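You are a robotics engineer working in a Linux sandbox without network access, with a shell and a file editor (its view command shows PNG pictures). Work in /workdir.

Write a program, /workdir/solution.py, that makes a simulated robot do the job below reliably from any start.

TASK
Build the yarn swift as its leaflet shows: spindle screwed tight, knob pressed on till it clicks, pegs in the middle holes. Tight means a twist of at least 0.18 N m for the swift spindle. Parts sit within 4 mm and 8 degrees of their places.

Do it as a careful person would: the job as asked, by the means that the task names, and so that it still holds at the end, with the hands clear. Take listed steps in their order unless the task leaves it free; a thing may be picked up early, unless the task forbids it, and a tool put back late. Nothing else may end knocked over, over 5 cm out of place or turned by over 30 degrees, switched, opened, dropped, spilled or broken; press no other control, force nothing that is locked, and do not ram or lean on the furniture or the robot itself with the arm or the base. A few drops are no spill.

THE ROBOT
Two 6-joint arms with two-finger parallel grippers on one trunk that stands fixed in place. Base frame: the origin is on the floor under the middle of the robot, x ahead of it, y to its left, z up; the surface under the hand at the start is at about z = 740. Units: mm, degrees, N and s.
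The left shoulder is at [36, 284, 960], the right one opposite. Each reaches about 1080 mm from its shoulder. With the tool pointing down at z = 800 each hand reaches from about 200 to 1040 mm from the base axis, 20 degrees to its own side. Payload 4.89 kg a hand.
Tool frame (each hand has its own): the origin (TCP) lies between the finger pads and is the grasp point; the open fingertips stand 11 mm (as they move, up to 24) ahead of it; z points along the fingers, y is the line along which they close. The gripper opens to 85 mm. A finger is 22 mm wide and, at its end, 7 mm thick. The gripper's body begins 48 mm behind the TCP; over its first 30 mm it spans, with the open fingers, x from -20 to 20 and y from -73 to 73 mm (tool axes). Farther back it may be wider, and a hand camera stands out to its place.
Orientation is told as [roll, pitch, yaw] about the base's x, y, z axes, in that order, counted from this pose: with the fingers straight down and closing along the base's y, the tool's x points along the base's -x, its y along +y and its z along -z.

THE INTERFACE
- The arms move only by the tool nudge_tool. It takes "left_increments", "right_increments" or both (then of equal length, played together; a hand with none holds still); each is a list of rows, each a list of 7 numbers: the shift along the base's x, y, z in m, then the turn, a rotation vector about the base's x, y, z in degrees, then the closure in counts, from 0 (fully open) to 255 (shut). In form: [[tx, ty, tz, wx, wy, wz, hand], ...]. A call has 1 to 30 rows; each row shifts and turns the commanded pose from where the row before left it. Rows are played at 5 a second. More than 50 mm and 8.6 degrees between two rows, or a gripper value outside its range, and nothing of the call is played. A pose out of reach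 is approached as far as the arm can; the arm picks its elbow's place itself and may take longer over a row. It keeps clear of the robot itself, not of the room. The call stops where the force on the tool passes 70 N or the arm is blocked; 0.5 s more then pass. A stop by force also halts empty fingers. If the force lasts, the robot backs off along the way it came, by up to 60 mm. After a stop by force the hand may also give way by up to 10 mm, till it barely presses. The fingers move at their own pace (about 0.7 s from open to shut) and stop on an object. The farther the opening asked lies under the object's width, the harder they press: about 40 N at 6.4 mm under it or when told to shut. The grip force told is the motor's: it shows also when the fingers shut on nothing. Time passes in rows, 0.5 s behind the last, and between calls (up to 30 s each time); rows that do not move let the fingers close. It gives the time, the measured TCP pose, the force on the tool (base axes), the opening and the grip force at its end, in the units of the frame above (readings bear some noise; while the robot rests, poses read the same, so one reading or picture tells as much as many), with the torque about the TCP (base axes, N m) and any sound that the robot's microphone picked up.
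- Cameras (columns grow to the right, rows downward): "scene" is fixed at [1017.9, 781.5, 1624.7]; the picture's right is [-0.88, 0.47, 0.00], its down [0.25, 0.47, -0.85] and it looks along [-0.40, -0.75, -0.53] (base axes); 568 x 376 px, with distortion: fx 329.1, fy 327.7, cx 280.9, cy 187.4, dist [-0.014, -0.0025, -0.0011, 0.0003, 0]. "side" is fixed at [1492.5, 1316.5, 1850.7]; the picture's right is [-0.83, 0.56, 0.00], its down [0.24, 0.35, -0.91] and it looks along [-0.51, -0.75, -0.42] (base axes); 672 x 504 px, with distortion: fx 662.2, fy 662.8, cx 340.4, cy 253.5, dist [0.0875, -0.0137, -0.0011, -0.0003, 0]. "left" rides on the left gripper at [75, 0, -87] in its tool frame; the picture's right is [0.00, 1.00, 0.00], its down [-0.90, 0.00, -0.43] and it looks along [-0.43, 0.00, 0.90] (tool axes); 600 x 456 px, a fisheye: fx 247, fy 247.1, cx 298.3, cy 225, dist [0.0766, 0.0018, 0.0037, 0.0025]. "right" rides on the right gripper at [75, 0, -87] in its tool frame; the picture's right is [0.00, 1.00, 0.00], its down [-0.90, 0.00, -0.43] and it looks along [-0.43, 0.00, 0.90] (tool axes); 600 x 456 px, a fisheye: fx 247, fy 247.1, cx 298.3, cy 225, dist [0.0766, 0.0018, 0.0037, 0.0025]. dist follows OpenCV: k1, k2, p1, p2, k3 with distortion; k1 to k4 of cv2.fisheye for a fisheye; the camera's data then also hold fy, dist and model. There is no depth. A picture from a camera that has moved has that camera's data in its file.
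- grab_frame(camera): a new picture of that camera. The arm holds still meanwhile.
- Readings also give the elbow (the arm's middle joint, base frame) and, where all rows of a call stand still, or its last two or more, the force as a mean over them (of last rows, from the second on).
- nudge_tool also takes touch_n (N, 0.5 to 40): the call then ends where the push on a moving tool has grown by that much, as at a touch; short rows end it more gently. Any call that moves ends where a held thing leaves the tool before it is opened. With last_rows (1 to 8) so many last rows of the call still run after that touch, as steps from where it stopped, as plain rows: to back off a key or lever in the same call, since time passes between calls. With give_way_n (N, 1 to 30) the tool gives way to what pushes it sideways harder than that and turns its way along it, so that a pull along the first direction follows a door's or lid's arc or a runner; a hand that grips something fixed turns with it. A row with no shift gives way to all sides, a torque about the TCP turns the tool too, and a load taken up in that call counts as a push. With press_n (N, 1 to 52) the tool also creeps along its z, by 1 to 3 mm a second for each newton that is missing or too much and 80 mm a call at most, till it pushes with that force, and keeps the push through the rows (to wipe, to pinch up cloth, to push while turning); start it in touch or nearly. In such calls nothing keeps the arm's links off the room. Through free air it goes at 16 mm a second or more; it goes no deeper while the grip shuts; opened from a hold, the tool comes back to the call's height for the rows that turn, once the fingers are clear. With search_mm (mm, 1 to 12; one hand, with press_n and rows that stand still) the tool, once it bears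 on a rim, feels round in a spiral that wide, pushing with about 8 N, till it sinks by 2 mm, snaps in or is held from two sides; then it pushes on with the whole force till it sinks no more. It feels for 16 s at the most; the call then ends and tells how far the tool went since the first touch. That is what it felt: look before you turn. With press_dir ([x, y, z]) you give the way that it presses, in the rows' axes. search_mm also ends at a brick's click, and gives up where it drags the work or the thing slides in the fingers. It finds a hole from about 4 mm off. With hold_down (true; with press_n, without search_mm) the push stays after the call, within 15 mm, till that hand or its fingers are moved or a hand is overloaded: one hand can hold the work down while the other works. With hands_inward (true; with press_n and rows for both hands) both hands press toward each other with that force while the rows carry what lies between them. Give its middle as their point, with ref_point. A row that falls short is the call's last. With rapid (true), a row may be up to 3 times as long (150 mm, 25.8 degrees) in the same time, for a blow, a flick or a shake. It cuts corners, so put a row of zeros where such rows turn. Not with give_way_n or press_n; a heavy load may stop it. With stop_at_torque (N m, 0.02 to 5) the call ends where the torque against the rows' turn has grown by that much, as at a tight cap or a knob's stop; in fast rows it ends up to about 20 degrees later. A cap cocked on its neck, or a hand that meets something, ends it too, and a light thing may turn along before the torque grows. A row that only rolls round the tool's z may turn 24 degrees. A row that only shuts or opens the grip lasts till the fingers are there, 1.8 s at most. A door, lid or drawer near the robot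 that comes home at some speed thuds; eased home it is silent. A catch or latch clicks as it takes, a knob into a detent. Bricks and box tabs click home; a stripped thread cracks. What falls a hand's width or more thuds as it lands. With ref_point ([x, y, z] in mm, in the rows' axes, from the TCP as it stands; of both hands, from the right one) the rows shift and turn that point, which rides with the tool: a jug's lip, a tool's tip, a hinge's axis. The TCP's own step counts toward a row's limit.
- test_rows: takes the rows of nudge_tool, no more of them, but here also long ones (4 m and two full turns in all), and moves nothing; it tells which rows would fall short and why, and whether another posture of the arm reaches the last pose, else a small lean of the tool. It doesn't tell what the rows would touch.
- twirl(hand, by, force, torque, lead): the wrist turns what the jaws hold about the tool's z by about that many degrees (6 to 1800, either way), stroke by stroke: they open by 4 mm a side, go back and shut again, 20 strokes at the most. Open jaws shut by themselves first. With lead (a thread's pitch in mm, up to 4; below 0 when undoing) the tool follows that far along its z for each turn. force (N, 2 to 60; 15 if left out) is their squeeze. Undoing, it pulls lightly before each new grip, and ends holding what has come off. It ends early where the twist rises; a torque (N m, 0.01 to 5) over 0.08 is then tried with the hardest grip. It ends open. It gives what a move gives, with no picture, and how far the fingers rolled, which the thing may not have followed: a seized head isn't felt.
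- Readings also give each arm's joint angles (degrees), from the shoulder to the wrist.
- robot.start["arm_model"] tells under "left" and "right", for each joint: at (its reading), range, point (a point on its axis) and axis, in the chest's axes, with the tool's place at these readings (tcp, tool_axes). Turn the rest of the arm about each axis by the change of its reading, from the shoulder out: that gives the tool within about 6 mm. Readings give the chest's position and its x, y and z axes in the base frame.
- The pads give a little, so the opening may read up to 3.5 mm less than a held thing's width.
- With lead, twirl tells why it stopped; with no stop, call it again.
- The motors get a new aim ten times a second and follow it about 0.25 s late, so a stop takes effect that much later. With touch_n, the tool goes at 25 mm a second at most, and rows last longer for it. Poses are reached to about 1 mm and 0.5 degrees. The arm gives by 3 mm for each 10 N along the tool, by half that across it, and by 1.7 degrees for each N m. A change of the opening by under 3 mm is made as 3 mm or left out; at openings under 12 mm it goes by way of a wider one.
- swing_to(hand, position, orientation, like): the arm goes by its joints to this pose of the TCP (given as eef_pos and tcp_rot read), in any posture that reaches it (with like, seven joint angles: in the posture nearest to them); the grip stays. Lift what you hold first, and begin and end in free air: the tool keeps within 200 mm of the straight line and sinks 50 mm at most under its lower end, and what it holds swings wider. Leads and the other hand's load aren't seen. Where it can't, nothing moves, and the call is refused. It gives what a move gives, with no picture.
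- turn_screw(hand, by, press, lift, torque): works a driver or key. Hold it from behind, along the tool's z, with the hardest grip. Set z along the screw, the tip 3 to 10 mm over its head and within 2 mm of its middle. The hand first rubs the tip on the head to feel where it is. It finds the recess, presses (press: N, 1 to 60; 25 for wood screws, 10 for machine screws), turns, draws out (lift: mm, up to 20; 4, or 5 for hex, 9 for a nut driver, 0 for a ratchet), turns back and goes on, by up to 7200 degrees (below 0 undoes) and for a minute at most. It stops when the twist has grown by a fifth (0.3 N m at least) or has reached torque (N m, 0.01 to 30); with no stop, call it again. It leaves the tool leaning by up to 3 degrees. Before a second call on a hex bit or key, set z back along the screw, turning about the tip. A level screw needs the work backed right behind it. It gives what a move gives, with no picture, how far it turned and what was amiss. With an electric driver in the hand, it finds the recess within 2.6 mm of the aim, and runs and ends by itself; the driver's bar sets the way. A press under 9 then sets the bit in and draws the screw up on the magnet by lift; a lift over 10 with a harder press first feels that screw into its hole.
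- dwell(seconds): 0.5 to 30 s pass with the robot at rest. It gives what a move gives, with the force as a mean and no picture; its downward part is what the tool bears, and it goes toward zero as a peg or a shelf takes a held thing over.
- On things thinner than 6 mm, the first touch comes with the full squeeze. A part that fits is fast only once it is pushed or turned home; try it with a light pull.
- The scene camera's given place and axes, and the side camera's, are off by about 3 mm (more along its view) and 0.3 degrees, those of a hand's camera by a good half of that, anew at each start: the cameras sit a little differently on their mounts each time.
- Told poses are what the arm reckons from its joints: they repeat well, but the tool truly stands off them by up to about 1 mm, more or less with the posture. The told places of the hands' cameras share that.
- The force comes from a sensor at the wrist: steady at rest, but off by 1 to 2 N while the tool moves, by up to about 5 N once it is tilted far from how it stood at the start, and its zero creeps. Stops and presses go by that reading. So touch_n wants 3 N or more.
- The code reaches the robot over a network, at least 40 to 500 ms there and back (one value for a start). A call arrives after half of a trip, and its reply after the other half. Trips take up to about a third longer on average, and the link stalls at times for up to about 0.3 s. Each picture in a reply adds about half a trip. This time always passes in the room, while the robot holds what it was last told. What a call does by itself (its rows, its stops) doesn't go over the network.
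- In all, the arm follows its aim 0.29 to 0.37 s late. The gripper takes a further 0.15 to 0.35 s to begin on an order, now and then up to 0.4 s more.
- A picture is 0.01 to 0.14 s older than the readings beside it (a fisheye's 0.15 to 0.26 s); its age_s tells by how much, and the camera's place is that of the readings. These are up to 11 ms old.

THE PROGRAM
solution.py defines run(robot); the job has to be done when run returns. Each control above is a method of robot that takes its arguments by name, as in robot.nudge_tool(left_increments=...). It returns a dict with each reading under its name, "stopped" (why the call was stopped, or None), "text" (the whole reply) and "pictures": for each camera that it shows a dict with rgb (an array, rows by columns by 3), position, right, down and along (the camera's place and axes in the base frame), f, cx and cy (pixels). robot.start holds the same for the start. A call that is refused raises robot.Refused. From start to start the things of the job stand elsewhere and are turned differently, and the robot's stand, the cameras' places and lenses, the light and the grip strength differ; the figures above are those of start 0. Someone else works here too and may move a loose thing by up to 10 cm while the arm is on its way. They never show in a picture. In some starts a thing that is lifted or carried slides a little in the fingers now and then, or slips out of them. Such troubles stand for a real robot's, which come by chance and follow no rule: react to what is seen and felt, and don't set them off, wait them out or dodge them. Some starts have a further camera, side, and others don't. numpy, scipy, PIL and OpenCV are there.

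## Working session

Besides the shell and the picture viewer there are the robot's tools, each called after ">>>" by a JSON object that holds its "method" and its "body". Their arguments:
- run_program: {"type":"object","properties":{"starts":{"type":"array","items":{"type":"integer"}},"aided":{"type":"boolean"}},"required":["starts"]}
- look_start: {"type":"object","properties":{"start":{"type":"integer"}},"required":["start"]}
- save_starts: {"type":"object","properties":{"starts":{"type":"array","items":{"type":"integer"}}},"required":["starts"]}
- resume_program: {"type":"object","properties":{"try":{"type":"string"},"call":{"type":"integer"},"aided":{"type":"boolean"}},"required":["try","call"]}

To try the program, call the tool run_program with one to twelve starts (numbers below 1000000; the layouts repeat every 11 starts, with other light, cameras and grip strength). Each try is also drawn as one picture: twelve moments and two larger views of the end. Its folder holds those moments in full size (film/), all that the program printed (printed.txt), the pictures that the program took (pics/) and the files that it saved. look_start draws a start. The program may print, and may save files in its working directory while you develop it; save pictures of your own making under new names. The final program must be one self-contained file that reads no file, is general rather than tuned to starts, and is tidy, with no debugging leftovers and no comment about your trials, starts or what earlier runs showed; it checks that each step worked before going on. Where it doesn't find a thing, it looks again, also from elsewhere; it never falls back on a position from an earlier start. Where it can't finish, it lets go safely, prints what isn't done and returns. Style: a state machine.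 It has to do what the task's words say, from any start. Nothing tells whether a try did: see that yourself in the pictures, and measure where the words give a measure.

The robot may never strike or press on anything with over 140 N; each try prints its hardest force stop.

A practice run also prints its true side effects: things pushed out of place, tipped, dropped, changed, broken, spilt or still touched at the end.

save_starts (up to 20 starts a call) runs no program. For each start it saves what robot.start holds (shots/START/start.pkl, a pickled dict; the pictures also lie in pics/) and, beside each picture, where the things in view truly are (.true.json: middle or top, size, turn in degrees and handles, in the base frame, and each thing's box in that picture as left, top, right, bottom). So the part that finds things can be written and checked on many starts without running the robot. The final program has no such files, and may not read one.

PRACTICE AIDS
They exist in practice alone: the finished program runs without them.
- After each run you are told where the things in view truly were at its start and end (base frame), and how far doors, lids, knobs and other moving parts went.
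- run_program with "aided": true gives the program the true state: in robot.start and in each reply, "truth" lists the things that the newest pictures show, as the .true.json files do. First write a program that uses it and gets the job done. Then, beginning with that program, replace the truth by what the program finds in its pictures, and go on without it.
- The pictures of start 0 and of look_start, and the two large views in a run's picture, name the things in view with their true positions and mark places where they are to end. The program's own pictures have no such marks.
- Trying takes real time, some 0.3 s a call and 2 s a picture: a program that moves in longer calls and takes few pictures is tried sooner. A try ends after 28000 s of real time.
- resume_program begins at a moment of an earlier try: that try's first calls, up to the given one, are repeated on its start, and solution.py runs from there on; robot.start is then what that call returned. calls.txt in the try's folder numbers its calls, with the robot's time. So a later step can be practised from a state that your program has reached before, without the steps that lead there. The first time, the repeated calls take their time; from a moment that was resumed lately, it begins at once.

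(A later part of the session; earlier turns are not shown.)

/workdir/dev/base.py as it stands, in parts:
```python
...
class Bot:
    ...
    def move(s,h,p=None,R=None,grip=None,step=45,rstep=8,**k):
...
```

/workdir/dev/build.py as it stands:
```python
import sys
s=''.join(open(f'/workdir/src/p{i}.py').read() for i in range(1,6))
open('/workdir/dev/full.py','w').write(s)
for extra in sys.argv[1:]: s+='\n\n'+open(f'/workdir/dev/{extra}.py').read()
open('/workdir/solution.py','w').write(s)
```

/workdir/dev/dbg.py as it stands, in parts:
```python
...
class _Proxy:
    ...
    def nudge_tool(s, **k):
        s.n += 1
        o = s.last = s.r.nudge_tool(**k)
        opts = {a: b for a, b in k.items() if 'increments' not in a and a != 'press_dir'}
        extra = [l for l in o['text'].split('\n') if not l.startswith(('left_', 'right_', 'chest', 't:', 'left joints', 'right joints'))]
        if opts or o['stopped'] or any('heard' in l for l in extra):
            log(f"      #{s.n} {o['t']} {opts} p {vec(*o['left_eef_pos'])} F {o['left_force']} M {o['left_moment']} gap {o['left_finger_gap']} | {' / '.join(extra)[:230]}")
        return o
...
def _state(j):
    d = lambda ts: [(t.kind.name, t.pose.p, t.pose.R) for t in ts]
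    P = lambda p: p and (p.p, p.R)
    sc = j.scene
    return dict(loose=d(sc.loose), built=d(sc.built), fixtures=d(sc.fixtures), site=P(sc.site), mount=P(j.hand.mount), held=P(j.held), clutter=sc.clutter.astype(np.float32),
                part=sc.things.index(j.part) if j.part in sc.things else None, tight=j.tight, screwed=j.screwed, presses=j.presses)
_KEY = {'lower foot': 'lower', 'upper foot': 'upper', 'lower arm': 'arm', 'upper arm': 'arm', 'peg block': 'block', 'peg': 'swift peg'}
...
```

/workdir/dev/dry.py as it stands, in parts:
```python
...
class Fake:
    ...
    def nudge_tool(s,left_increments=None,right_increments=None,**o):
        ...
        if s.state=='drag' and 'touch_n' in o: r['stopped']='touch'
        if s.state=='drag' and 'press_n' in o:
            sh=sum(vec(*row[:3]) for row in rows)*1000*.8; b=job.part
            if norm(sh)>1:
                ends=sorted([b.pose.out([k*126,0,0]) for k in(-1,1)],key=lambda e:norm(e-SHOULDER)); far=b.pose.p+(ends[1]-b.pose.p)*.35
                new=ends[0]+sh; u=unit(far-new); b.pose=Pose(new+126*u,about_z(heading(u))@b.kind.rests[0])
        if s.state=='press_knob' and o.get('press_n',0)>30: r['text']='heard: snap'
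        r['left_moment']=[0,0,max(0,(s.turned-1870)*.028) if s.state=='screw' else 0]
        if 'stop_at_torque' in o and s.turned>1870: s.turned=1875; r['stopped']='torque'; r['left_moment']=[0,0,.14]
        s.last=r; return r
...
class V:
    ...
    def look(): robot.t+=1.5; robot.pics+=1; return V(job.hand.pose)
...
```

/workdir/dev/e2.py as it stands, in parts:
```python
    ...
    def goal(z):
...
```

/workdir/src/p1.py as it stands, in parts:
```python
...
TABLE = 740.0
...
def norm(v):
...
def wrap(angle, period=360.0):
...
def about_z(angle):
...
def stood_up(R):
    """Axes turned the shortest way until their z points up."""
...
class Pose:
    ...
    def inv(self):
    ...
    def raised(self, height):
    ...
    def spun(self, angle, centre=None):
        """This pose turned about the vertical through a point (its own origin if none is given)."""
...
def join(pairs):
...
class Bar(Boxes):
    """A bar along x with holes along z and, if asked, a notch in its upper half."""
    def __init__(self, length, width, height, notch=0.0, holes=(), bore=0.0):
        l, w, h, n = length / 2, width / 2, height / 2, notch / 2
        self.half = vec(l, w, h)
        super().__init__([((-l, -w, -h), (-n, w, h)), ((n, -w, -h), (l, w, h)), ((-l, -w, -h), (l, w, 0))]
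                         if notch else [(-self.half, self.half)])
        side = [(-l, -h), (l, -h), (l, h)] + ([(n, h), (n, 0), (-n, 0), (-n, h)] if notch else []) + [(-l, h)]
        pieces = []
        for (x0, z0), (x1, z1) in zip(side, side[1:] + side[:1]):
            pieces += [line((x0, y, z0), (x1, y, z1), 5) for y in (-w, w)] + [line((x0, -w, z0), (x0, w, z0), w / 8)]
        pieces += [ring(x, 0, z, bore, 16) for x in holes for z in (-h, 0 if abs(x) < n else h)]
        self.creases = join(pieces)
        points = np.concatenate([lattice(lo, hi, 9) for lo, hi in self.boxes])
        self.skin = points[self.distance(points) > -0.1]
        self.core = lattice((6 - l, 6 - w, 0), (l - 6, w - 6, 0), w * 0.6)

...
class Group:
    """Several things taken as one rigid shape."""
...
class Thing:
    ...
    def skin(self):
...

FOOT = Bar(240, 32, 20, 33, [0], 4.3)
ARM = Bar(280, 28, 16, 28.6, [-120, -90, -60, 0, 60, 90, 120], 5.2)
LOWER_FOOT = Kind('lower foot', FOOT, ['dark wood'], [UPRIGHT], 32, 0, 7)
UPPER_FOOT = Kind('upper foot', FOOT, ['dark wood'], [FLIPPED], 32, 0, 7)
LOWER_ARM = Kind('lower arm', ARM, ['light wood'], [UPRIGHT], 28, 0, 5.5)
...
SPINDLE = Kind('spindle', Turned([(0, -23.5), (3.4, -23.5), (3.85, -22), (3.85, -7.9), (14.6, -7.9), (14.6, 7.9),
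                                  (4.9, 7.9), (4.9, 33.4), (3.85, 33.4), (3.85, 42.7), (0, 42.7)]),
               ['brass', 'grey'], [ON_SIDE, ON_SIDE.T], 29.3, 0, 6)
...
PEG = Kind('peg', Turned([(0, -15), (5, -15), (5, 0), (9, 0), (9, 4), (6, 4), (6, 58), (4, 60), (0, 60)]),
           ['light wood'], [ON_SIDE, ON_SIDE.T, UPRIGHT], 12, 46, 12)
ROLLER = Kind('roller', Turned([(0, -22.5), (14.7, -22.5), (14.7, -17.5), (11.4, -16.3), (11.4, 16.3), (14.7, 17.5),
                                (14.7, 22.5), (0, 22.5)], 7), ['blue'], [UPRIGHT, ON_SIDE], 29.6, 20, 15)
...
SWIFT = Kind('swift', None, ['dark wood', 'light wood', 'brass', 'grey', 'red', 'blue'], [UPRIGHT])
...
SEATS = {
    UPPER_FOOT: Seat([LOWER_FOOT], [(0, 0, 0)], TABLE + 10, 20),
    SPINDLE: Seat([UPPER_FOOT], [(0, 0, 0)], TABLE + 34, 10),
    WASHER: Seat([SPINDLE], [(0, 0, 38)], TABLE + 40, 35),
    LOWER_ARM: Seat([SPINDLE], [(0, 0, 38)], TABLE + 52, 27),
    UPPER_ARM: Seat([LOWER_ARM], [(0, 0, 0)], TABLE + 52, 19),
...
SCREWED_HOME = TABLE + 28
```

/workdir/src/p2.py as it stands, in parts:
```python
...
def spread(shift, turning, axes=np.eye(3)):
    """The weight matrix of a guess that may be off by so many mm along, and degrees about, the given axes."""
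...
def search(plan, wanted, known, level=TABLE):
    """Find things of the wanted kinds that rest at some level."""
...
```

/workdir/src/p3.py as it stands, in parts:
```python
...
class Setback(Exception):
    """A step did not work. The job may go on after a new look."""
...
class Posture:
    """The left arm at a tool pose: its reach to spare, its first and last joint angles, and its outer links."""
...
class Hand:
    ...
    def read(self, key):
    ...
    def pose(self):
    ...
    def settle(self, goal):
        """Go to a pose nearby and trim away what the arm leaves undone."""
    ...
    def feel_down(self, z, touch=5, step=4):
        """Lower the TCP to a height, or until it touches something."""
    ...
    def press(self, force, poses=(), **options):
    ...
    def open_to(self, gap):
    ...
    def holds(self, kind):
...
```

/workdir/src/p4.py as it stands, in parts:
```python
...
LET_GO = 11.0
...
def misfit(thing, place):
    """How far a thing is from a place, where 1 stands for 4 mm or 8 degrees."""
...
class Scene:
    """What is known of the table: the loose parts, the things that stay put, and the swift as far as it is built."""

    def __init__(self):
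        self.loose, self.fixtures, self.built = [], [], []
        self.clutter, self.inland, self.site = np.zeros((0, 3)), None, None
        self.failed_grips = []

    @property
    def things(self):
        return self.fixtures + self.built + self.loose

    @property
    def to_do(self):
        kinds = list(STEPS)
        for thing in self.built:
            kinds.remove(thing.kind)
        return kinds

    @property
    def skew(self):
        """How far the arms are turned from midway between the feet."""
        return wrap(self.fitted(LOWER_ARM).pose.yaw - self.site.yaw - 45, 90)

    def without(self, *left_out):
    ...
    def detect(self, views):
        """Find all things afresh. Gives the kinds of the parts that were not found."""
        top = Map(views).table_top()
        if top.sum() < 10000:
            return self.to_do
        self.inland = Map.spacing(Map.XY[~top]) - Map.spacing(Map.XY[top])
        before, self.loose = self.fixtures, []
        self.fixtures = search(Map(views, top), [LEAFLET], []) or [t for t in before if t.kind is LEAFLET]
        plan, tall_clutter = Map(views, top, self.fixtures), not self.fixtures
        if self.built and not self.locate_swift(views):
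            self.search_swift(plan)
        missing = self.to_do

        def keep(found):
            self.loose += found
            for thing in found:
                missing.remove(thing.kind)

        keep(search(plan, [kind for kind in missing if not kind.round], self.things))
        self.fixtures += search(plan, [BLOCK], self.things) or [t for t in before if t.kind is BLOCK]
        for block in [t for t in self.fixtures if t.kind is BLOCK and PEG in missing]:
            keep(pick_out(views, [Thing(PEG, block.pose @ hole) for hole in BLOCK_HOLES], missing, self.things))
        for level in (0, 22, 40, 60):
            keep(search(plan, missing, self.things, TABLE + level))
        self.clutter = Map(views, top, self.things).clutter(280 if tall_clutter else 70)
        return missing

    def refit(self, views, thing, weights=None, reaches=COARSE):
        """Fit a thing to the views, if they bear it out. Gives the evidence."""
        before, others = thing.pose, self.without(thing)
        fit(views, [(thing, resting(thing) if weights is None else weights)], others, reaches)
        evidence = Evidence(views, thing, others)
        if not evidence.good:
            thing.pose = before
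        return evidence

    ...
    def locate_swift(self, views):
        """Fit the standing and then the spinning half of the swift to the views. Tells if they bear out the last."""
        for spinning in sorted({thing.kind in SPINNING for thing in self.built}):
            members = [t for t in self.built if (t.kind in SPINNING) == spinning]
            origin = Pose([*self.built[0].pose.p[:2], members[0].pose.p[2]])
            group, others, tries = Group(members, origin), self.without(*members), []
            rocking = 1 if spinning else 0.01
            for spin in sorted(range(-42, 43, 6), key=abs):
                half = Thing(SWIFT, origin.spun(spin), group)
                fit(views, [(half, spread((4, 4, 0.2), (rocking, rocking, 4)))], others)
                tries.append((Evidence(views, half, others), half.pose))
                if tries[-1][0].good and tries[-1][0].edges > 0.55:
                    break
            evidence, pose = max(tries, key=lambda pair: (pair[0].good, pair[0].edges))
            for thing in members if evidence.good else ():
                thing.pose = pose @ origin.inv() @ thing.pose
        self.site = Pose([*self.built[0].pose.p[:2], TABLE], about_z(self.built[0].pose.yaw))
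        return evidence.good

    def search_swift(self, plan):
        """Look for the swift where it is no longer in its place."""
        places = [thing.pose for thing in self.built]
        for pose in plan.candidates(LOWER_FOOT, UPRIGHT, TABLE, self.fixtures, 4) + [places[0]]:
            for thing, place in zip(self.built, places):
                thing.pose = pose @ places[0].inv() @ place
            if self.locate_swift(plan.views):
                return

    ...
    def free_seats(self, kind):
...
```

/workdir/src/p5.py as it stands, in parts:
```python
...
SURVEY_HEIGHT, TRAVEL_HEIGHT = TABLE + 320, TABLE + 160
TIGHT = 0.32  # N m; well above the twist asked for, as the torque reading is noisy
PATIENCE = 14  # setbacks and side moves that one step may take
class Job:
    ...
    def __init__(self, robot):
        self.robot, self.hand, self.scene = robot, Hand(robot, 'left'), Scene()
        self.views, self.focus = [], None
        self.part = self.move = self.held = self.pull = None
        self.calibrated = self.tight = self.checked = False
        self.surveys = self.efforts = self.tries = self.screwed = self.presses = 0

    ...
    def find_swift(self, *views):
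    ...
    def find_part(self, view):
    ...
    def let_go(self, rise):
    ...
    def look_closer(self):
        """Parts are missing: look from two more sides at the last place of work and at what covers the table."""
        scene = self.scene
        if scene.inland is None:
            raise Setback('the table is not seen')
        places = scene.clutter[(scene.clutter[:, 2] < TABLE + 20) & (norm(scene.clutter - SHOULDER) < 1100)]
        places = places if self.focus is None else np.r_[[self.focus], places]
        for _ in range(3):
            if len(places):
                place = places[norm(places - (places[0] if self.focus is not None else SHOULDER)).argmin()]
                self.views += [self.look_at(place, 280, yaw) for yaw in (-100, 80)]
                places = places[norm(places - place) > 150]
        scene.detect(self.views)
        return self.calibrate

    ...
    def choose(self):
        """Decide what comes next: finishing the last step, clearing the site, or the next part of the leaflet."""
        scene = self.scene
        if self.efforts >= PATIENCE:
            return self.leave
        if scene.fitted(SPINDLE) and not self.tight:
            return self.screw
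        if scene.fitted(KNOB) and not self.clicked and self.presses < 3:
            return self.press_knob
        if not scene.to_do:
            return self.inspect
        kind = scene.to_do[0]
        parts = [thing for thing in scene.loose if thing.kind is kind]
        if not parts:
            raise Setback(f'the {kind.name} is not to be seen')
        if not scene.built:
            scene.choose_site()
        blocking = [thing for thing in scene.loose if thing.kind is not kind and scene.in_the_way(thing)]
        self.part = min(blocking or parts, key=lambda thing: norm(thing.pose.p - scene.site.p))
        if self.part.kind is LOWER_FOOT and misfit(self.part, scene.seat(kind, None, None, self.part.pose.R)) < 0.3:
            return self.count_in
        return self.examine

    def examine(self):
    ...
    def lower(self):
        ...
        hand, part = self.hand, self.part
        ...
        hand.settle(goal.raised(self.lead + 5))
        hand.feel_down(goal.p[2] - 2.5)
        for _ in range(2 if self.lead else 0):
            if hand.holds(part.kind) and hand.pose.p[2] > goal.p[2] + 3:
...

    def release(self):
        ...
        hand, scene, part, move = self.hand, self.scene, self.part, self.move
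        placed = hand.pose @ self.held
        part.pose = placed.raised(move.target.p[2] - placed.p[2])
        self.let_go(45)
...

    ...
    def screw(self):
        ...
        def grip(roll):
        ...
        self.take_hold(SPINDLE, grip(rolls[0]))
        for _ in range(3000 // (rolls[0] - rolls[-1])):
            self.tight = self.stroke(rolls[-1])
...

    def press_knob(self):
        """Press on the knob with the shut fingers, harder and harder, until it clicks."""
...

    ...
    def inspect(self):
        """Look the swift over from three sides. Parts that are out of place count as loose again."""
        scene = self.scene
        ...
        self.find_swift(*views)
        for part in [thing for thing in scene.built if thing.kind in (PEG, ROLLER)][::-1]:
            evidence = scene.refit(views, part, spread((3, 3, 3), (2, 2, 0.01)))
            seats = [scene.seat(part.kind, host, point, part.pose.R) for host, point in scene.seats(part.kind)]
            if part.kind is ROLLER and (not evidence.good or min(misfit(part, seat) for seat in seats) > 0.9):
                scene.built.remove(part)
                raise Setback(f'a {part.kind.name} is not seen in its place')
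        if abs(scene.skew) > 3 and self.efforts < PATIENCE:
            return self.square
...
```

```bash
cd /workdir && python3 - <<'EOF'
def sub(f,pairs):
    s=open(f).read()
    for a,b in pairs:
        if isinstance(a,tuple): i=s.index(a[0]); j=s.index(a[1],i); s=s[:i]+b+s[j:]
        else:
            assert s.count(a)==1,(f,a,s.count(a)); s=s.replace(a,b)
    open(f,'w').write(s)
open('dev/ed.py','w').write('''def sub(f,pairs):
    s=open(f).read()
    for a,b in pairs:
        if isinstance(a,tuple): i=s.index(a[0]); j=s.index(a[1],i); s=s[:i]+b+s[j:]
        else:
            assert s.count(a)==1,(f,a,s.count(a)); s=s.replace(a,b)
    open(f,'w').write(s)
''')
sub('src/p1.py',[
("""        side = [(-l, -h), (l, -h), (l, h)] + ([(n, h), (n, 0), (-n, 0), (-n, h)] if notch else []) + [(-l, h)]
""","""        top = [(l - 1, h), (n, h), (n, 0), (-n, 0), (-n, h), (1 - l, h)] if notch else [(l, h), (-l, h)]
        side = [(-l, -h), (l, -h)] + top
"""),
("Bar(240, 32, 20, 33,","Bar(240, 32, 20, 33.6,"),("Bar(280, 28, 16, 28.6,","Bar(280, 28, 16, 29.2,")])
sub('src/p4.py',[
("""        before, others = thing.pose, self.without(thing)
""","""        before, others, afloat = thing.pose, self.without(thing), thing.skin[:, 2].min() - TABLE
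        if weights is None and abs(afloat) < 4:
            thing.pose = before.raised(-afloat)
"""),
("""            origin = Pose([*self.built[0].pose.p[:2], members[0].pose.p[2]])
            group, others, tries = Group(members, origin), self.without(*members), []
""","""            first, z = members[0].pose, SEATS[LOWER_ARM if spinning else UPPER_FOOT].z
            group, others, tries = Group(members, first), self.without(*members), []
            level = Pose([*first.p[:2], z], about_z(first.yaw))
"""),
("Thing(SWIFT, origin.spun(spin), group)","Thing(SWIFT, level.spun(spin), group)"),
("thing.pose = pose @ origin.inv() @ thing.pose","thing.pose = pose @ first.inv() @ thing.pose"),
("""        missing = self.to_do

""","""        self.notice_seated(views)
        missing = self.to_do

"""),
("""    def search_swift(self, plan):""","""    def seated(self, views, part, host, point):
        \"\"\"Tell whether the views show a part in a seat. If so, the part is put there.\"\"\"
        before, part.pose = part.pose, self.seat(part.kind, host, point, part.pose.R)
        seat, play = part.pose, 0.01 if part.kind in (LOWER_FOOT, UPPER_FOOT) else 1
        evidence = self.refit(views, part, spread((2, 2, 0.3 * play), (play, play, 2)))
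        if not evidence.good or evidence.colour < 0.35 or misfit(part, seat) > 0.8:
            part.pose = before
        return part.pose is not before

    def notice_seated(self, views):
        \"\"\"Count in the part that is due if it has found its seat after all.\"\"\"
        for kind in self.to_do[:1] if self.built else ():
            for (host, point), yaw in itertools.product(self.free_seats(kind), (45, 135)):
                part = Thing(kind, self.site.spun(yaw))
                if self.seated(views, part, host, point):
                    self.built.append(part)
                    return

    def search_swift(self, plan):"""),
])
sub('src/p5.py',[
("        hand.feel_down(goal.p[2] - 2.5)\n","        hand.feel_down(goal.p[2] - (5 if part.kind in (PEG, ROLLER) and self.move.step else 2.5))\n"),
(("        placed = hand.pose @ self.held\n","        return self.count_in\n\n    def count_in"),"""        part.pose = move.target
        self.let_go(45)
        view = hand.look()
        if not move.step:
            self.find_part(view)
            return self.choose
        self.find_swift(view)
        if not scene.seated([view], part, move.host, move.point):
            raise Setback(f'the {part.kind.name} is not seen in its place')
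"""),
(("        for _ in range(3000 //","    def press_knob"),"""        while not self.stroke(rolls[-1]):
            if self.screwed > 3000:
                self.screwed = 1100
                raise Setback('the spindle does not get tight')
            hand.open_to(SPINDLE.width + LET_GO)
            hand.play([grip(roll) for roll in rolls[::-2] + rolls[:1]])
            hand.settle(grip(rolls[0]))
            hand.open_to(0)
            if not hand.holds(SPINDLE):
                raise Setback('the hand did not get hold of the spindle')
        spindle.pose = Pose([*spindle.pose.p[:2], SCREWED_HOME], stood_up(spindle.pose.R))
        self.let_go(50)
        self.find_swift(hand.look())
        return self.choose

    def stroke(self, last_roll):
        \"\"\"Turn the held spindle clockwise until the wrist's roll is used up: fast at first, in small steps at last.

        Tells whether it got tight.
        \"\"\"
        hand, resisted = self.hand, False
        hand.press(6)
        zero = hand.read('moment')[2]
        while not self.tight:
            roll = Posture(hand.aim).roll
            if roll - last_roll < 4:
                return False
            step, rows = (1.5, 2) if resisted else (23 if self.screwed < 1100 else 5, 30)
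            angles = np.linspace(0, roll - last_roll, 1 + math.ceil((roll - last_roll) / step))[1:rows + 1]
            stopped = hand.press(6, [hand.aim.spun(-angle) for angle in angles], stop_at_torque=1 if resisted else 0.12)
            self.screwed += roll - Posture(hand.aim).roll
            self.twists += [hand.read('moment')[2] - zero] * resisted
            resisted = bool(stopped) or hand.read('moment')[2] - zero > 0.08
        return True

"""),
("""    @property
    def clicked(self):""","""    @property
    def tight(self):
        \"\"\"The twist is read three times in a row. Where the jaws keep slipping, a smaller margin has to do.\"\"\"
        best = max((np.mean(self.twists[i - 3:i]) for i in range(3, len(self.twists) + 1)), default=0)
        return best > TIGHT * (1.8 if len(self.twists) < 30 else 1.3)

    @property
    def clicked(self):"""),
("TIGHT = 0.32  # N m; well above the twist asked for, as the torque reading is noisy","TIGHT = 0.18  # N m"),
("self.views, self.focus = [], None","self.views, self.twists, self.focus = [], [], None"),
("self.calibrated = self.tight = self.checked = False","self.calibrated = self.checked = False"),
("""        for part in [thing for thing in scene.built if thing.kind in (PEG, ROLLER)][::-1]:
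            evidence = scene.refit(views, part, spread((3, 3, 3), (2, 2, 0.01)))
            seats = [scene.seat(part.kind, host, point, part.pose.R) for host, point in scene.seats(part.kind)]
            if part.kind is ROLLER and (not evidence.good or min(misfit(part, seat) for seat in seats) > 0.9):
                scene.built.remove(part)
                raise Setback(f'a {part.kind.name} is not seen in its place')
""","""        for roller in [thing for thing in scene.built if thing.kind is ROLLER]:
            peg, point = min(scene.seats(ROLLER), key=lambda seat: norm(seat[0].pose.p - roller.pose.p))
            if not scene.seated(views, roller, peg, point):
                scene.built.remove(roller)
                raise Setback('a roller is not seen in its place')
"""),
("Parts that are out of place count as loose again.","A roller that is out of place counts as loose again."),
("""        scene = self.scene
        if self.efforts >= PATIENCE:
            return self.leave
""","""        scene = self.scene
        if len(scene.built) > self.progress:
            self.progress, self.efforts, scene.failed_grips = len(scene.built), 0, []
        if self.efforts >= PATIENCE:
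            return self.leave
"""),
("""        scene = self.scene
        scene.loose.remove(self.part)
        scene.built.append(self.part)
        scene.failed_grips, self.efforts = [], 0
""","""        self.scene.loose.remove(self.part)
        self.scene.built.append(self.part)
"""),
("self.surveys = self.efforts = self.tries","self.surveys = self.progress = self.efforts = self.tries"),
])
sub('dev/dbg.py',[
("""        if opts or o['stopped']""","""        tr = {x['name']: x['yaw'] for x in o.get('truth') or []}
        if s.state == 'screw' and 'swift spindle' in tr and 'upper swift foot' in tr: extra.append(f"rel {wrap(tr['swift spindle'] - tr['upper swift foot'])} foot {tr['upper swift foot']}")
        if opts or o['stopped']"""),
("' / '.join(extra)[:230]","' / '.join(e[:110] for e in extra)"),
("tight=j.tight,","twists=list(j.twists),"),
])
EOF
python3 dev/build.py dbg && export OMP_NUM_THREADS=1 && python3 dev/dry.py 1 2 3 | cut -c1-150
```

```text
  shift spindle    [ 452.8 -141.2] -> [440. -96.] spare 16 lean 0 roll -60 -31 reach 243 275 room 11.0 0.3s
   SETBACK screw the spindle does not get tight
   SETBACK screw the spindle does not get tight
   SETBACK screw the spindle does not get tight
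Not done: the washer is not fitted; the lower arm is not fitted; the upper arm is not fitted; the knob is not fitted; the peg is not fitted; the rolle
start 1 moves 4 time 1831 pics 44 cpu 6
  shift roller     [600.8  30.1] -> [560.  36.] spare 16 lean 0 roll -6 -5 reach 259 296 room 14.0 1.0s
   SETBACK screw the spindle does not get tight
   SETBACK screw the spindle does not get tight
   SETBACK screw the spindle does not get tight
Not done: the washer is not fitted; the lower arm is not fitted; the upper arm is not fitted; the knob is not fitted; the peg is not fitted; the rolle
start 2 moves 4 time 1826 pics 44 cpu 7
   SETBACK screw the spindle does not get tight
   SETBACK screw the spindle does not get tight
   SETBACK screw the spindle does not get tight
Not done: the washer is not fitted; the lower arm is not fitted; the upper arm is not fitted; the knob is not fitted; the peg is not fitted; the rolle
start 3 moves 3 time 1795 pics 39 cpu 5
```

```bash
cd /workdir && sed -i "s/if 'stop_at_torque' in o and s.turned>1870/if o.get('stop_at_torque',1)<.5 and s.turned>1870/" dev/dry.py && export OMP_NUM_THREADS=1 && python3 dev/dry.py 1 2 3 | cut -c1-150
```

```text
  shift spindle    [ 452.8 -141.2] -> [440. -96.] spare 16 lean 0 roll -60 -31 reach 243 275 room 11.0 0.3s
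Traceback (most recent call last):
  File "/workdir/dev/dry.py", line 86, in <module>
    for n in map(int,sys.argv[1:]): dry(n,len(sys.argv)<4)
                                    ~~~^^^^^^^^^^^^^^^^^^^
  File "/workdir/dev/dry.py", line 72, in dry
    try: state=state()
               ~~~~~^^
  File "<string>", line 1537, in screw
  File "<string>", line 1568, in stroke
TypeError: can't multiply sequence by non-int of type 'numpy.bool'
```

>>> {"method": "run_program", "body": {"starts": [0,1,2,3,5,7], "aided": true}}

```text
start 0: the program ran to its end; ended at 995 s after 593 calls; force stops 0; side effects: none; picture: runs/020_start0/film.png
truly, at the start (base frame, mm): lower swift foot middle [703.0, -40.0, 750.0], turned 167.0 degrees; upper swift foot middle [779.0, -172.0, 750.0], turned 23.0 degrees; bearing washer middle [681.0, 42.0, 744.0], turned 103.0 degrees; swift arm middle [948.0, -43.0, 748.0], turned -89.0 degrees; swift arm middle [1050.0, -77.0, 748.0], turned -89.0 degrees; swift peg middle [524.0, -20.0, 788.0], turned -179.0 degrees; yarn roller middle [597.0, -144.0, 762.0], turned -145.0 degrees; swift peg middle [525.0, -65.0, 788.0], turned -179.0 degrees; yarn roller middle [607.0, -209.0, 762.0], turned -23.0 degrees; swift peg middle [525.0, -110.0, 788.0], turned -179.0 degrees; yarn roller middle [354.0, -18.0, 762.0], turned -67.0 degrees; swift peg middle [526.0, -155.0, 788.0], turned -179.0 degrees; yarn roller middle [413.0, -154.0, 762.0], turned -66.0 degrees; swift spindle middle [403.0, -243.0, 755.0], turned -25.0 degrees; swift knob middle [523.0, 67.0, 750.0], turned 121.0 degrees; yarn swift leaflet middle [668.0, -400.0, 873.0], turned -172.0 degrees
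truly, at the end (base frame, mm): lower swift foot middle [706.0, -41.0, 750.0], turned 150.0 degrees; upper swift foot middle [706.0, -41.0, 750.0], turned 60.0 degrees; bearing washer middle [706.0, -41.0, 780.0], turned 95.0 degrees; swift arm middle [706.0, -41.0, 792.0], turned -76.0 degrees; swift arm middle [706.0, -41.0, 792.0], turned -166.0 degrees; swift peg middle [618.0, -63.0, 822.0], turned -156.0 degrees; yarn roller middle [685.0, 47.0, 826.0], turned -135.0 degrees; swift peg middle [685.0, 46.0, 822.0], turned -157.0 degrees; yarn roller middle [793.0, -20.0, 826.0], turned -18.0 degrees; swift peg middle [793.0, -19.0, 822.0], turned -147.0 degrees; yarn roller middle [618.0, -64.0, 826.0], turned -57.0 degrees; swift peg middle [728.0, -129.0, 822.0], turned -178.0 degrees; yarn roller middle [727.0, -128.0, 826.0], turned -53.0 degrees; swift spindle middle [706.0, -41.0, 777.0], turned -9.0 degrees; swift knob middle [706.0, -41.0, 812.0], turned 119.0 degrees; peg block middle [525.0, -115.0, 753.0], turned -179.0 degrees
Setback: the peg is not seen in its place.
The yarn swift is built.

start 1: the program ran to its end; ended at 973 s after 627 calls; force stops 0; side effects: none; picture: runs/020_start1/film.png
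truly, at the start (base frame, mm): lower swift foot middle [665.0, 112.0, 750.0], turned 107.0 degrees; upper swift foot middle [830.0, 85.0, 750.0], turned 77.0 degrees; bearing washer middle [753.0, 154.0, 744.0], turned -76.0 degrees; swift arm middle [946.0, 32.0, 748.0], turned -91.0 degrees; swift arm middle [1028.0, 53.0, 748.0], turned -101.0 degrees; swift peg middle [517.0, 101.0, 788.0], turned -176.0 degrees; yarn roller middle [696.0, -80.0, 762.0], turned 60.0 degrees; swift peg middle [520.0, 57.0, 788.0], turned -176.0 degrees; yarn roller middle [621.0, -50.0, 762.0], turned 159.0 degrees; swift peg middle [522.0, 12.0, 788.0], turned -176.0 degrees; yarn roller middle [751.0, -55.0, 762.0], turned -92.0 degrees; swift peg middle [525.0, -33.0, 788.0], turned -176.0 degrees; yarn roller middle [452.0, 102.0, 762.0], turned -27.0 degrees; swift spindle middle [453.0, -127.0, 755.0], turned 167.0 degrees; swift knob middle [522.0, 164.0, 750.0], turned 140.0 degrees; yarn swift leaflet middle [822.0, -264.0, 873.0], turned 179.0 degrees
truly, at the end (base frame, mm): lower swift foot middle [431.0, -231.0, 750.0], turned 118.0 degrees; upper swift foot middle [431.0, -230.0, 750.0], turned 28.0 degrees; bearing washer middle [431.0, -231.0, 780.0], turned -123.0 degrees; swift arm middle [431.0, -231.0, 792.0], turned -106.0 degrees; swift arm middle [431.0, -231.0, 792.0], turned 164.0 degrees; swift peg middle [344.0, -207.0, 822.0], turned -143.0 degrees; yarn roller middle [345.0, -208.0, 826.0], turned 17.0 degrees; swift peg middle [406.0, -317.0, 822.0], turned -171.0 degrees; yarn roller middle [517.0, -255.0, 826.0], turned 153.0 degrees; swift peg middle [517.0, -255.0, 822.0], turned -152.0 degrees; yarn roller middle [407.0, -317.0, 826.0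], turned -124.0 degrees; swift peg middle [456.0, -144.0, 822.0], turned 129.0 degrees; yarn roller middle [456.0, -145.0, 826.0], turned -42.0 degrees; swift spindle middle [431.0, -231.0, 777.0], turned 100.0 degrees; swift knob middle [431.0, -231.0, 812.0], turned 109.0 degrees; peg block middle [523.0, 7.0, 753.0], turned -176.0 degrees
Setback: the upper arm is not seen where it lay.
Setback: the hand did not get there: stopped in row 4 (left hand): the held thing left the tool; the commanded pose is now the measured one.
The yarn swift is built.

start 2: the program ran to its end; ended at 1642 s after 838 calls; force stops 0; side effects: swift peg0 on the floor; picture: runs/020_start2/film.png
truly, at the start (base frame, mm): lower swift foot middle [750.0, -40.0, 750.0], turned -103.0 degrees; upper swift foot middle [831.0, 44.0, 750.0], turned -92.0 degrees; bearing washer middle [520.0, 135.0, 744.0], turned 96.0 degrees; swift arm middle [896.0, -116.0, 748.0], turned -92.0 degrees; swift arm middle [963.0, -21.0, 748.0], turned -90.0 degrees; swift peg middle [471.0, 57.0, 788.0], turned 178.0 degrees; yarn roller middle [409.0, 115.0, 762.0], turned -21.0 degrees; swift peg middle [469.0, 12.0, 788.0], turned 178.0 degrees; yarn roller middle [651.0, -66.0, 762.0], turned 64.0 degrees; swift peg middle [467.0, -33.0, 788.0], turned 178.0 degrees; yarn roller middle [539.0, -95.0, 762.0], turned -14.0 degrees; swift peg middle [465.0, -78.0, 788.0], turned 178.0 degrees; yarn roller middle [600.0, 28.0, 762.0], turned 98.0 degrees; swift spindle middle [362.0, -209.0, 755.0], turned 171.0 degrees; swift knob middle [589.0, 143.0, 750.0], turned 101.0 degrees; yarn swift leaflet middle [632.0, -343.0, 873.0], turned -171.0 degrees
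truly, at the end (base frame, mm): lower swift foot middle [731.0, 45.0, 750.0], turned -106.0 degrees; upper swift foot middle [731.0, 45.0, 750.0], turned -16.0 degrees; bearing washer middle [731.0, 46.0, 780.0], turned 91.0 degrees; swift arm middle [731.0, 45.0, 792.0], turned -64.0 degrees; swift arm middle [731.0, 45.0, 792.0], turned -155.0 degrees; swift peg middle [752.0, 589.0, 8.0], turned 137.0 degrees; yarn roller middle [409.0, 115.0, 762.0], turned -21.0 degrees; swift peg middle [813.0, 83.0, 822.0], turned -169.0 degrees; yarn roller middle [651.0, -66.0, 762.0], turned 64.0 degrees; swift peg middle [770.0, -36.0, 822.0], turned -171.0 degrees; yarn roller middle [539.0, -95.0, 762.0], turned -14.0 degrees; swift peg middle [650.0, 7.0, 822.0], turned -167.0 degrees; yarn roller middle [559.0, 37.0, 762.0], turned 98.0 degrees; swift spindle middle [731.0, 45.0, 777.0], turned 91.0 degrees; swift knob middle [731.0, 45.0, 812.0], turned 102.0 degrees; peg block middle [467.0, -38.0, 753.0], turned 178.0 degrees
Setback: the hand did not get there: stopped in row 4 (left hand): the held thing left the tool; the commanded pose is now the measured one.
Setback: the hand did not get there: stopped in row 5 (left hand): the held thing left the tool; the commanded pose is now the measured one.
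Setback: the hand did not get there: stopped in row 10 (left hand): the held thing left the tool; the commanded pose is now the measured one.
Setback: the peg is not to be seen.
Setback: the peg is not to be seen.
Setback: the peg is not to be seen.
Setback: the peg is not to be seen.
Setback: the peg is not to be seen.
Setback: the peg is not to be seen.
Setback: the peg is not to be seen.
Setback: the peg is not to be seen.
Setback: the peg is not to be seen.
Setback: the peg is not to be seen.
Setback: the peg is not to be seen.
Setback: the peg is not to be seen.
Setback: the peg is not to be seen.
Setback: the peg is not to be seen.
Not done: the peg is not fitted; the roller is not fitted.

start 3: the program ran to its end; ended at 965 s after 544 calls; force stops 0; side effects: none; picture: runs/020_start3/film.png
truly, at the start (base frame, mm): lower swift foot middle [681.0, 140.0, 750.0], turned -14.0 degrees; upper swift foot middle [839.0, 59.0, 750.0], turned -89.0 degrees; bearing washer middle [510.0, -36.0, 744.0], turned 154.0 degrees; swift arm middle [902.0, 48.0, 748.0], turned -93.0 degrees; swift arm middle [992.0, 31.0, 748.0], turned -86.0 degrees; swift peg middle [438.0, 114.0, 788.0], turned 180.0 degrees; yarn roller middle [594.0, 20.0, 762.0], turned 166.0 degrees; swift peg middle [438.0, 69.0, 788.0], turned 180.0 degrees; yarn roller middle [467.0, 169.0, 762.0], turned -63.0 degrees; swift peg middle [438.0, 24.0, 788.0], turned 180.0 degrees; yarn roller middle [303.0, -200.0, 762.0], turned 58.0 degrees; swift peg middle [437.0, -21.0, 788.0], turned 180.0 degrees; yarn roller middle [356.0, 191.0, 762.0], turned 106.0 degrees; swift spindle middle [591.0, -57.0, 755.0], turned 46.0 degrees; swift knob middle [522.0, 145.0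, 750.0], turned 177.0 degrees; yarn swift leaflet middle [613.0, -237.0, 873.0], turned 174.0 degrees
truly, at the end (base frame, mm): lower swift foot middle [740.0, 90.0, 750.0], turned -69.0 degrees; upper swift foot middle [740.0, 90.0, 750.0], turned -159.0 degrees; bearing washer middle [739.0, 90.0, 780.0], turned 170.0 degrees; swift arm middle [740.0, 90.0, 792.0], turned -116.0 degrees; swift arm middle [740.0, 90.0, 792.0], turned 154.0 degrees; swift peg middle [700.0, 9.0, 822.0], turned -175.0 degrees; yarn roller middle [780.0, 171.0, 826.0], turned -176.0 degrees; swift peg middle [659.0, 130.0, 822.0], turned -144.0 degrees; yarn roller middle [659.0, 130.0, 826.0], turned -87.0 degrees; swift peg middle [821.0, 50.0, 822.0], turned -164.0 degrees; yarn roller middle [820.0, 50.0, 826.0], turned 96.0 degrees; swift peg middle [779.0, 171.0, 822.0], turned -168.0 degrees; yarn roller middle [700.0, 10.0, 826.0], turned 84.0 degrees; swift spindle middle [740.0, 90.0, 777.0], turned -53.0 degrees; swift knob middle [740.0, 90.0, 812.0], turned 173.0 degrees; peg block middle [438.0, 19.0, 753.0], turned 180.0 degrees
The yarn swift is built.

start 5: the program ran to its end; ended at 847 s after 528 calls; force stops 0; side effects: none; picture: runs/020_start5/film.png
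truly, at the start (base frame, mm): lower swift foot middle [656.0, -21.0, 750.0], turned 135.0 degrees; upper swift foot middle [805.0, 60.0, 750.0], turned 90.0 degrees; bearing washer middle [668.0, 119.0, 744.0], turned 142.0 degrees; swift arm middle [870.0, 26.0, 748.0], turned -95.0 degrees; swift arm middle [976.0, 72.0, 748.0], turned -82.0 degrees; swift peg middle [449.0, 102.0, 788.0], turned -160.0 degrees; yarn roller middle [352.0, 59.0, 762.0], turned -107.0 degrees; swift peg middle [464.0, 59.0, 788.0], turned -160.0 degrees; yarn roller middle [361.0, -11.0, 762.0], turned -160.0 degrees; swift peg middle [479.0, 17.0, 788.0], turned -160.0 degrees; yarn roller middle [365.0, -136.0, 762.0], turned -23.0 degrees; swift peg middle [494.0, -25.0, 788.0], turned -160.0 degrees; yarn roller middle [436.0, 180.0, 762.0], turned 40.0 degrees; swift spindle middle [472.0, -157.0, 755.0], turned 153.0 degrees; swift knob middle [609.0, 174.0, 750.0], turned -99.0 degrees; peg block middle [480.0, 12.0, 753.0], turned -160.0 degrees
truly, at the end (base frame, mm): lower swift foot middle [655.0, -27.0, 750.0], turned 151.0 degrees; upper swift foot middle [655.0, -27.0, 750.0], turned 61.0 degrees; bearing washer middle [655.0, -27.0, 780.0], turned 126.0 degrees; swift arm middle [656.0, -27.0, 792.0], turned -74.0 degrees; swift arm middle [655.0, -27.0, 792.0], turned -164.0 degrees; swift peg middle [631.0, 60.0, 822.0], turned -164.0 degrees; yarn roller middle [681.0, -114.0, 826.0], turned -147.0 degrees; swift peg middle [742.0, -2.0, 822.0], turned -154.0 degrees; yarn roller middle [742.0, -2.0, 826.0], turned -170.0 degrees; swift peg middle [680.0, -113.0, 822.0], turned -151.0 degrees; yarn roller middle [570.0, -52.0, 826.0], turned -6.0 degrees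; swift peg middle [569.0, -52.0, 822.0], turned -136.0 degrees; yarn roller middle [630.0, 60.0, 826.0], turned 37.0 degrees; swift spindle middle [655.0, -27.0, 777.0], turned -8.0 degrees; swift knob middle [655.0, -27.0, 812.0], turned -114.0 degrees; peg block middle [481.0, 12.0, 753.0], turned -160.0 degrees
The yarn swift is built.

start 7: the program ran to its end; ended at 1197 s after 679 calls; force stops 0; side effects: none; picture: runs/020_start7/film.png
truly, at the start (base frame, mm): lower swift foot middle [766.0, -135.0, 750.0], turned 90.0 degrees; upper swift foot middle [840.0, -141.0, 750.0], turned -88.0 degrees; bearing washer middle [340.0, -241.0, 744.0], turned -149.0 degrees; swift arm middle [898.0, -138.0, 748.0], turned -93.0 degrees; swift arm middle [964.0, -128.0, 748.0], turned -97.0 degrees; swift peg middle [451.0, -103.0, 788.0], turned -174.0 degrees; yarn roller middle [382.0, -133.0, 762.0], turned -172.0 degrees; swift peg middle [455.0, -147.0, 788.0], turned -174.0 degrees; yarn roller middle [610.0, -87.0, 762.0], turned -107.0 degrees; swift peg middle [460.0, -192.0, 788.0], turned -174.0 degrees; yarn roller middle [683.0, -47.0, 762.0], turned -101.0 degrees; swift peg middle [465.0, -237.0, 788.0], turned -174.0 degrees; yarn roller middle [614.0, -173.0, 762.0], turned 95.0 degrees; swift spindle middle [654.0, -221.0, 755.0], turned -130.0 degrees; swift knob middle [510.0, -6.0, 750.0], turned -17.0 degrees; yarn swift leaflet middle [605.0, -442.0, 873.0], turned -178.0 degrees
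truly, at the end (base frame, mm): lower swift foot middle [696.0, -32.0, 750.0], turned 52.0 degrees; upper swift foot middle [696.0, -32.0, 750.0], turned -38.0 degrees; bearing washer middle [695.0, -32.0, 780.0], turned -121.0 degrees; swift arm middle [696.0, -32.0, 792.0], turned -84.0 degrees; swift arm middle [696.0, -32.0, 792.0], turned 7.0 degrees; swift peg middle [607.0, -42.0, 822.0], turned -148.0 degrees; yarn roller middle [706.0, -122.0, 826.0], turned -152.0 degrees; swift peg middle [706.0, -121.0, 822.0], turned -152.0 degrees; yarn roller middle [786.0, -22.0, 826.0], turned 43.0 degrees; swift peg middle [686.0, 58.0, 822.0], turned -119.0 degrees; yarn roller middle [686.0, 58.0, 826.0], turned -78.0 degrees; swift peg middle [786.0, -21.0, 822.0], turned -96.0 degrees; yarn roller middle [608.0, -43.0, 826.0], turned 104.0 degrees; swift spindle middle [696.0, -32.0, 777.0], turned 72.0 degrees; swift knob middle [696.0, -32.0, 812.0], turned -18.0 degrees; peg block middle [461.0, -197.0, 753.0], turned -174.0 degrees
Setback: the lower foot is no longer where it was.
Setback: the spindle is not seen in its place.
The yarn swift is built.
```

```bash
cd /workdir; cat > dev/sm.py <<'EOF'
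import sys,re,glob
for d in sorted(glob.glob(f'/workdir/runs/{sys.argv[1]}_*')):
    L=open(d+'/log.txt').read().split('\n'); print('==',d.split('/')[-1],L[-2][:60]); st=''; cnt=0; seen=set()
    for i,l in enumerate(L):
        if l.startswith('#'):
            if ' align ' in l and ' align ' in st: print('  realign',l)
            st=l; cnt=0
            if re.search(r' (drag|square|look_closer) ',l) and l.split()[2] not in seen: print('  ',l); seen.add(l.split()[2]) if 'closer' in l else 0
        elif 'SETBACK' in l:
            key=l.split(' in ',1)[1]
            if key not in seen or 'to be seen' not in l: print('  ',st,'|',l.strip()[:150])
            seen.add(key)
        elif 'SHIFT' in l: print('  ',st,l.strip())
        elif 'search_mm' in l: print('   search',st,re.findall(r'first touch: (\[.*?\])',l),l.split('|')[-1].split('/')[-1][-60:])
        elif 'Traceback' in l: print('\n'.join(L[i:]))
        elif l.strip().startswith('refit'):
            cnt+=1
            if cnt==6 and ' align ' in st: print('   multistart',st)
EOF
python3 dev/sm.py 020 | cut -c1-210
```

```text
== 020_start0 END 995.2 593
   multistart #104 t=165.6 align spindle
   search #186 t=333.6 lower washer ['[-0.8, 0.3, -2.7]']  the left tool went since the first touch: [-0.8, 0.3, -2.7]
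   search #213 t=396.3 lower lower arm ['[-2.1, 0.6, -20.8]'] ain, or is held from two sides; the commanded pose is now th
   #224 t=418.7 drag upper arm
   #255 t=474.5 plan upper arm SHIFT [1028.2  -42.9  748.6] -> [860. -24. 748.] spare 16 lean 42 roll 120
   multistart #361 t=628.4 align peg
  realign #364 t=631.2 align peg
   multistart #364 t=631.2 align peg
   #369 t=637.3 release peg | SETBACK #373 in release: the peg is not seen in its place
   search #488 t=813.6 lower roller ['[1.2, 0.0, -2.6]']  the left tool went since the first touch: [1.2, 0.0, -2.6]
== 020_start1 END 972.6 627
   #88 t=127.9 plan spindle SHIFT [ 451.2 -138.6  754.8] -> [440.  -96.  754.4] spare 16 lean 0 roll -57
   multistart #233 t=393.0 align lower arm
  realign #236 t=395.4 align lower arm
   #251 t=413.5 drag upper arm
   #251 t=413.5 drag upper arm | SETBACK #255 in drag: the upper arm is not seen where it lay
   #277 t=457.6 drag upper arm
   multistart #322 t=531.7 align upper arm
  realign #325 t=534.1 align upper arm
   search #356 t=574.8 lower knob ['[0.3, -2.1, -7.6]'] ain, or is held from two sides; the commanded pose is now th
   search #392 t=624.3 lower peg ['[0.1, 0.8, -2.4]']  the left tool went since the first touch: [0.1, 0.8, -2.4]
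   #521 t=815.0 carry roller | SETBACK #522 in carry: the hand did not get there: stopped in row 4 (left hand): the held thing left the tool; the commanded pose is now the measured 
== 020_start2 END 1641.6 838
   #34 t=56.9 plan roller SHIFT [600.9  28.6 762.5] -> [560.   36.  762.5] spare 16 lean 0 roll -6
   search #95 t=132.5 lower upper foot ['[-2.1, -1.0, -9.0]'] ain, or is held from two sides; the commanded pose is now th
   #230 t=374.5 carry lower arm | SETBACK #231 in carry: the hand did not get there: stopped in row 4 (left hand): the held thing left the tool; the commanded pose is now the measured 
   #280 t=452.7 plan upper arm SHIFT [964.5 -20.8 748.1] -> [908.  -0. 748.] spare 16 lean 42 roll 90
   #292 t=467.8 carry upper arm | SETBACK #293 in carry: the hand did not get there: stopped in row 5 (left hand): the held thing left the tool; the commanded pose is now the measured 
   #315 t=507.2 plan upper arm SHIFT [966.3 -18.5 748.1] -> [908.   0. 748.] spare 16 lean 42 roll 91
   #416 t=634.3 carry peg | SETBACK #417 in carry: the hand did not get there: stopped in row 10 (left hand): the held thing left the tool; the commanded pose is now the measured
   #436 t=658.9 look_closer peg
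   search #461 t=728.6 lower peg ['[-0.2, 0.1, -2.1]']  the left tool went since the first touch: [-0.2, 0.1, -2.1]
   #524 t=826.9 choose peg | SETBACK #524 in choose: the peg is not to be seen
== 020_start3 END 965.2 544
   multistart #72 t=124.4 align upper foot
   search #219 t=413.4 lower lower arm ['[-0.9, -0.6, -3.1]'] the left tool went since the first touch: [-0.9, -0.6, -3.1]
   #233 t=450.0 plan upper arm SHIFT [990.9  28.9 748.3] -> [884.  36. 748.] spare 16 lean 42 roll 92
   search #301 t=553.7 lower knob ['[-1.2, 0.0, -0.4]']  the left tool went since the first touch: [-1.2, 0.0, -0.4]
   multistart #370 t=675.4 align peg
  realign #373 t=678.7 align peg
   multistart #373 t=678.7 align peg
  realign #376 t=682.1 align peg
== 020_start5 END 847.2 528
   #89 t=136.6 plan spindle SHIFT [ 468.4 -164.4  754.5] -> [ 476.  -180.   754.4] spare 16 lean 0 roll -74
   multistart #271 t=458.6 align upper arm
  realign #274 t=461.5 align upper arm
   multistart #356 t=579.8 align peg
   search #358 t=580.8 lower peg ['[-1.9, -2.8, -14.7]'] ain, or is held from two sides; the commanded pose is now th
== 020_start7 END 1197.2 679
   #34 t=62.2 plan roller SHIFT [682.8 -48.5 762.5] -> [ 548.  -120.   762.5] spare 16 lean 0 roll -3
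   #61 t=102.2 plan roller SHIFT [610.2 -87.9 762.5] -> [ 548.  -192.   762.5] spare 16 lean 0 roll 2
   #85 t=137.6 pick lower foot | SETBACK #89 in pick: the lower foot is no longer where it was
   multistart #125 t=211.2 align lower foot
   #162 t=273.1 plan spindle SHIFT [ 660.6 -228.3  752.6] -> [ 680.  -180.   754.4] spare 16 lean 0 roll -3
   multistart #203 t=340.5 align spindle
   #207 t=345.4 release spindle | SETBACK #211 in release: the spindle is not seen in its place
   #337 t=598.7 drag upper arm
   multistart #381 t=690.1 align upper arm
   search #410 t=734.8 lower knob ['[2.4, 3.1, -0.1]']  the left tool went since the first touch: [2.4, 3.1, -0.1]
   search #476 t=844.2 lower peg ['[0.5, -0.7, -2.5]']  the left tool went since the first touch: [0.5, -0.7, -2.5]
   search #507 t=905.9 lower peg ['[0.2, -0.2, -2.8]']  the left tool went since the first touch: [0.2, -0.2, -2.8]
   #656 t=1149.6 square roller
```

```bash
cd /workdir && for s in 0 1 2 3 5 7; do echo start $s; grep -B1 -A40 "torque grew" runs/020_start$s/log.txt | grep "press_n" | head -14 | sed -E 's/.*M \[[^,]*, [^,]*, ([^]]*)\] gap ([0-9.]*).*rel ([-0-9.]*) foot ([-0-9.]*)/\1 g\2 r\3 f\4;/' | tr '\n' ' '; echo; grep heard runs/020_start$s/log.txt | sed -E "s/ p \[.*\|/ |/" | cut -c1-150; done
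```

```text
start 0
0.03 g29.6 r58.0 f60.0; -0.26 g29.2 r-64.0 f62.0; 0.48 g29.2 r-66.0 f62.0; 0.51 g29.6 r-68.0 f62.0; 0.56 g29.6 r-69.0 f61.0;       #190 357.6 {'press_n': 10, 'search_mm': 3.5} p [707.1 -37.9 798.3] F [2.9, -4.3, 6.8] M [-0.16, -0.13, -0.02] gap 30.4 | the left tool went since the first touch: [-0.8, 0.3, -2.7] 
      #339 596.1 {'press_n': 27} | heard: snap
start 1
0.01 g29.5 r-165.0 f27.0; -0.22 g29.2 r76.0 f29.0; 0.39 g29.2 r74.0 f29.0; 0.38 g29.2 r73.0 f28.0; 0.55 g29.5 r71.0 f28.0; 
      #373 597.8 {'press_n': 27} | heard: snap
start 2
0.0 g30.0 r-135.0 f-18.0; -0.23 g30.0 r106.0 f-16.0; 0.48 g30.0 r105.0 f-16.0; 0.43 g30.0 r105.0 f-16.0; 0.39 g30.0 r104.0 f-16.0; 
      #398 611.0 {'press_n': 34} | heard: snap
      #418 639.7 {} | heard: thud, thud
start 3
0.03 g29.6 r-135.0 f-160.0; -0.02 g29.6 r110.0 f-158.0; 0.21 g29.6 r109.0 f-158.0; 0.32 g29.1 r108.0 f-158.0; 0.38 g29.1 r106.0 f-158.0; 0.42 g29.1 r104.0 f-158.0; 
      #325 602.9 {'press_n': 40} | heard: snap
start 5
0.06 g29.2 r57.0 f60.0; -0.16 g29.2 r-63.0 f62.0; 0.4 g29.2 r-65.0 f62.0; 0.51 g29.2 r-67.0 f62.0; 0.53 g29.6 r-68.0 f61.0; 
      #313 517.3 {'press_n': 20} | heard: snap
start 7
0.01 g29.0 r-127.0 f-41.0; -0.27 g29.0 r114.0 f-39.0; 0.42 g29.0 r112.0 f-38.0; 0.48 g29.0 r110.0 f-38.0; 0.57 g29.7 r110.0 f-39.0; 
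      #430 777.6 {'press_n': 34} | heard: snap
```

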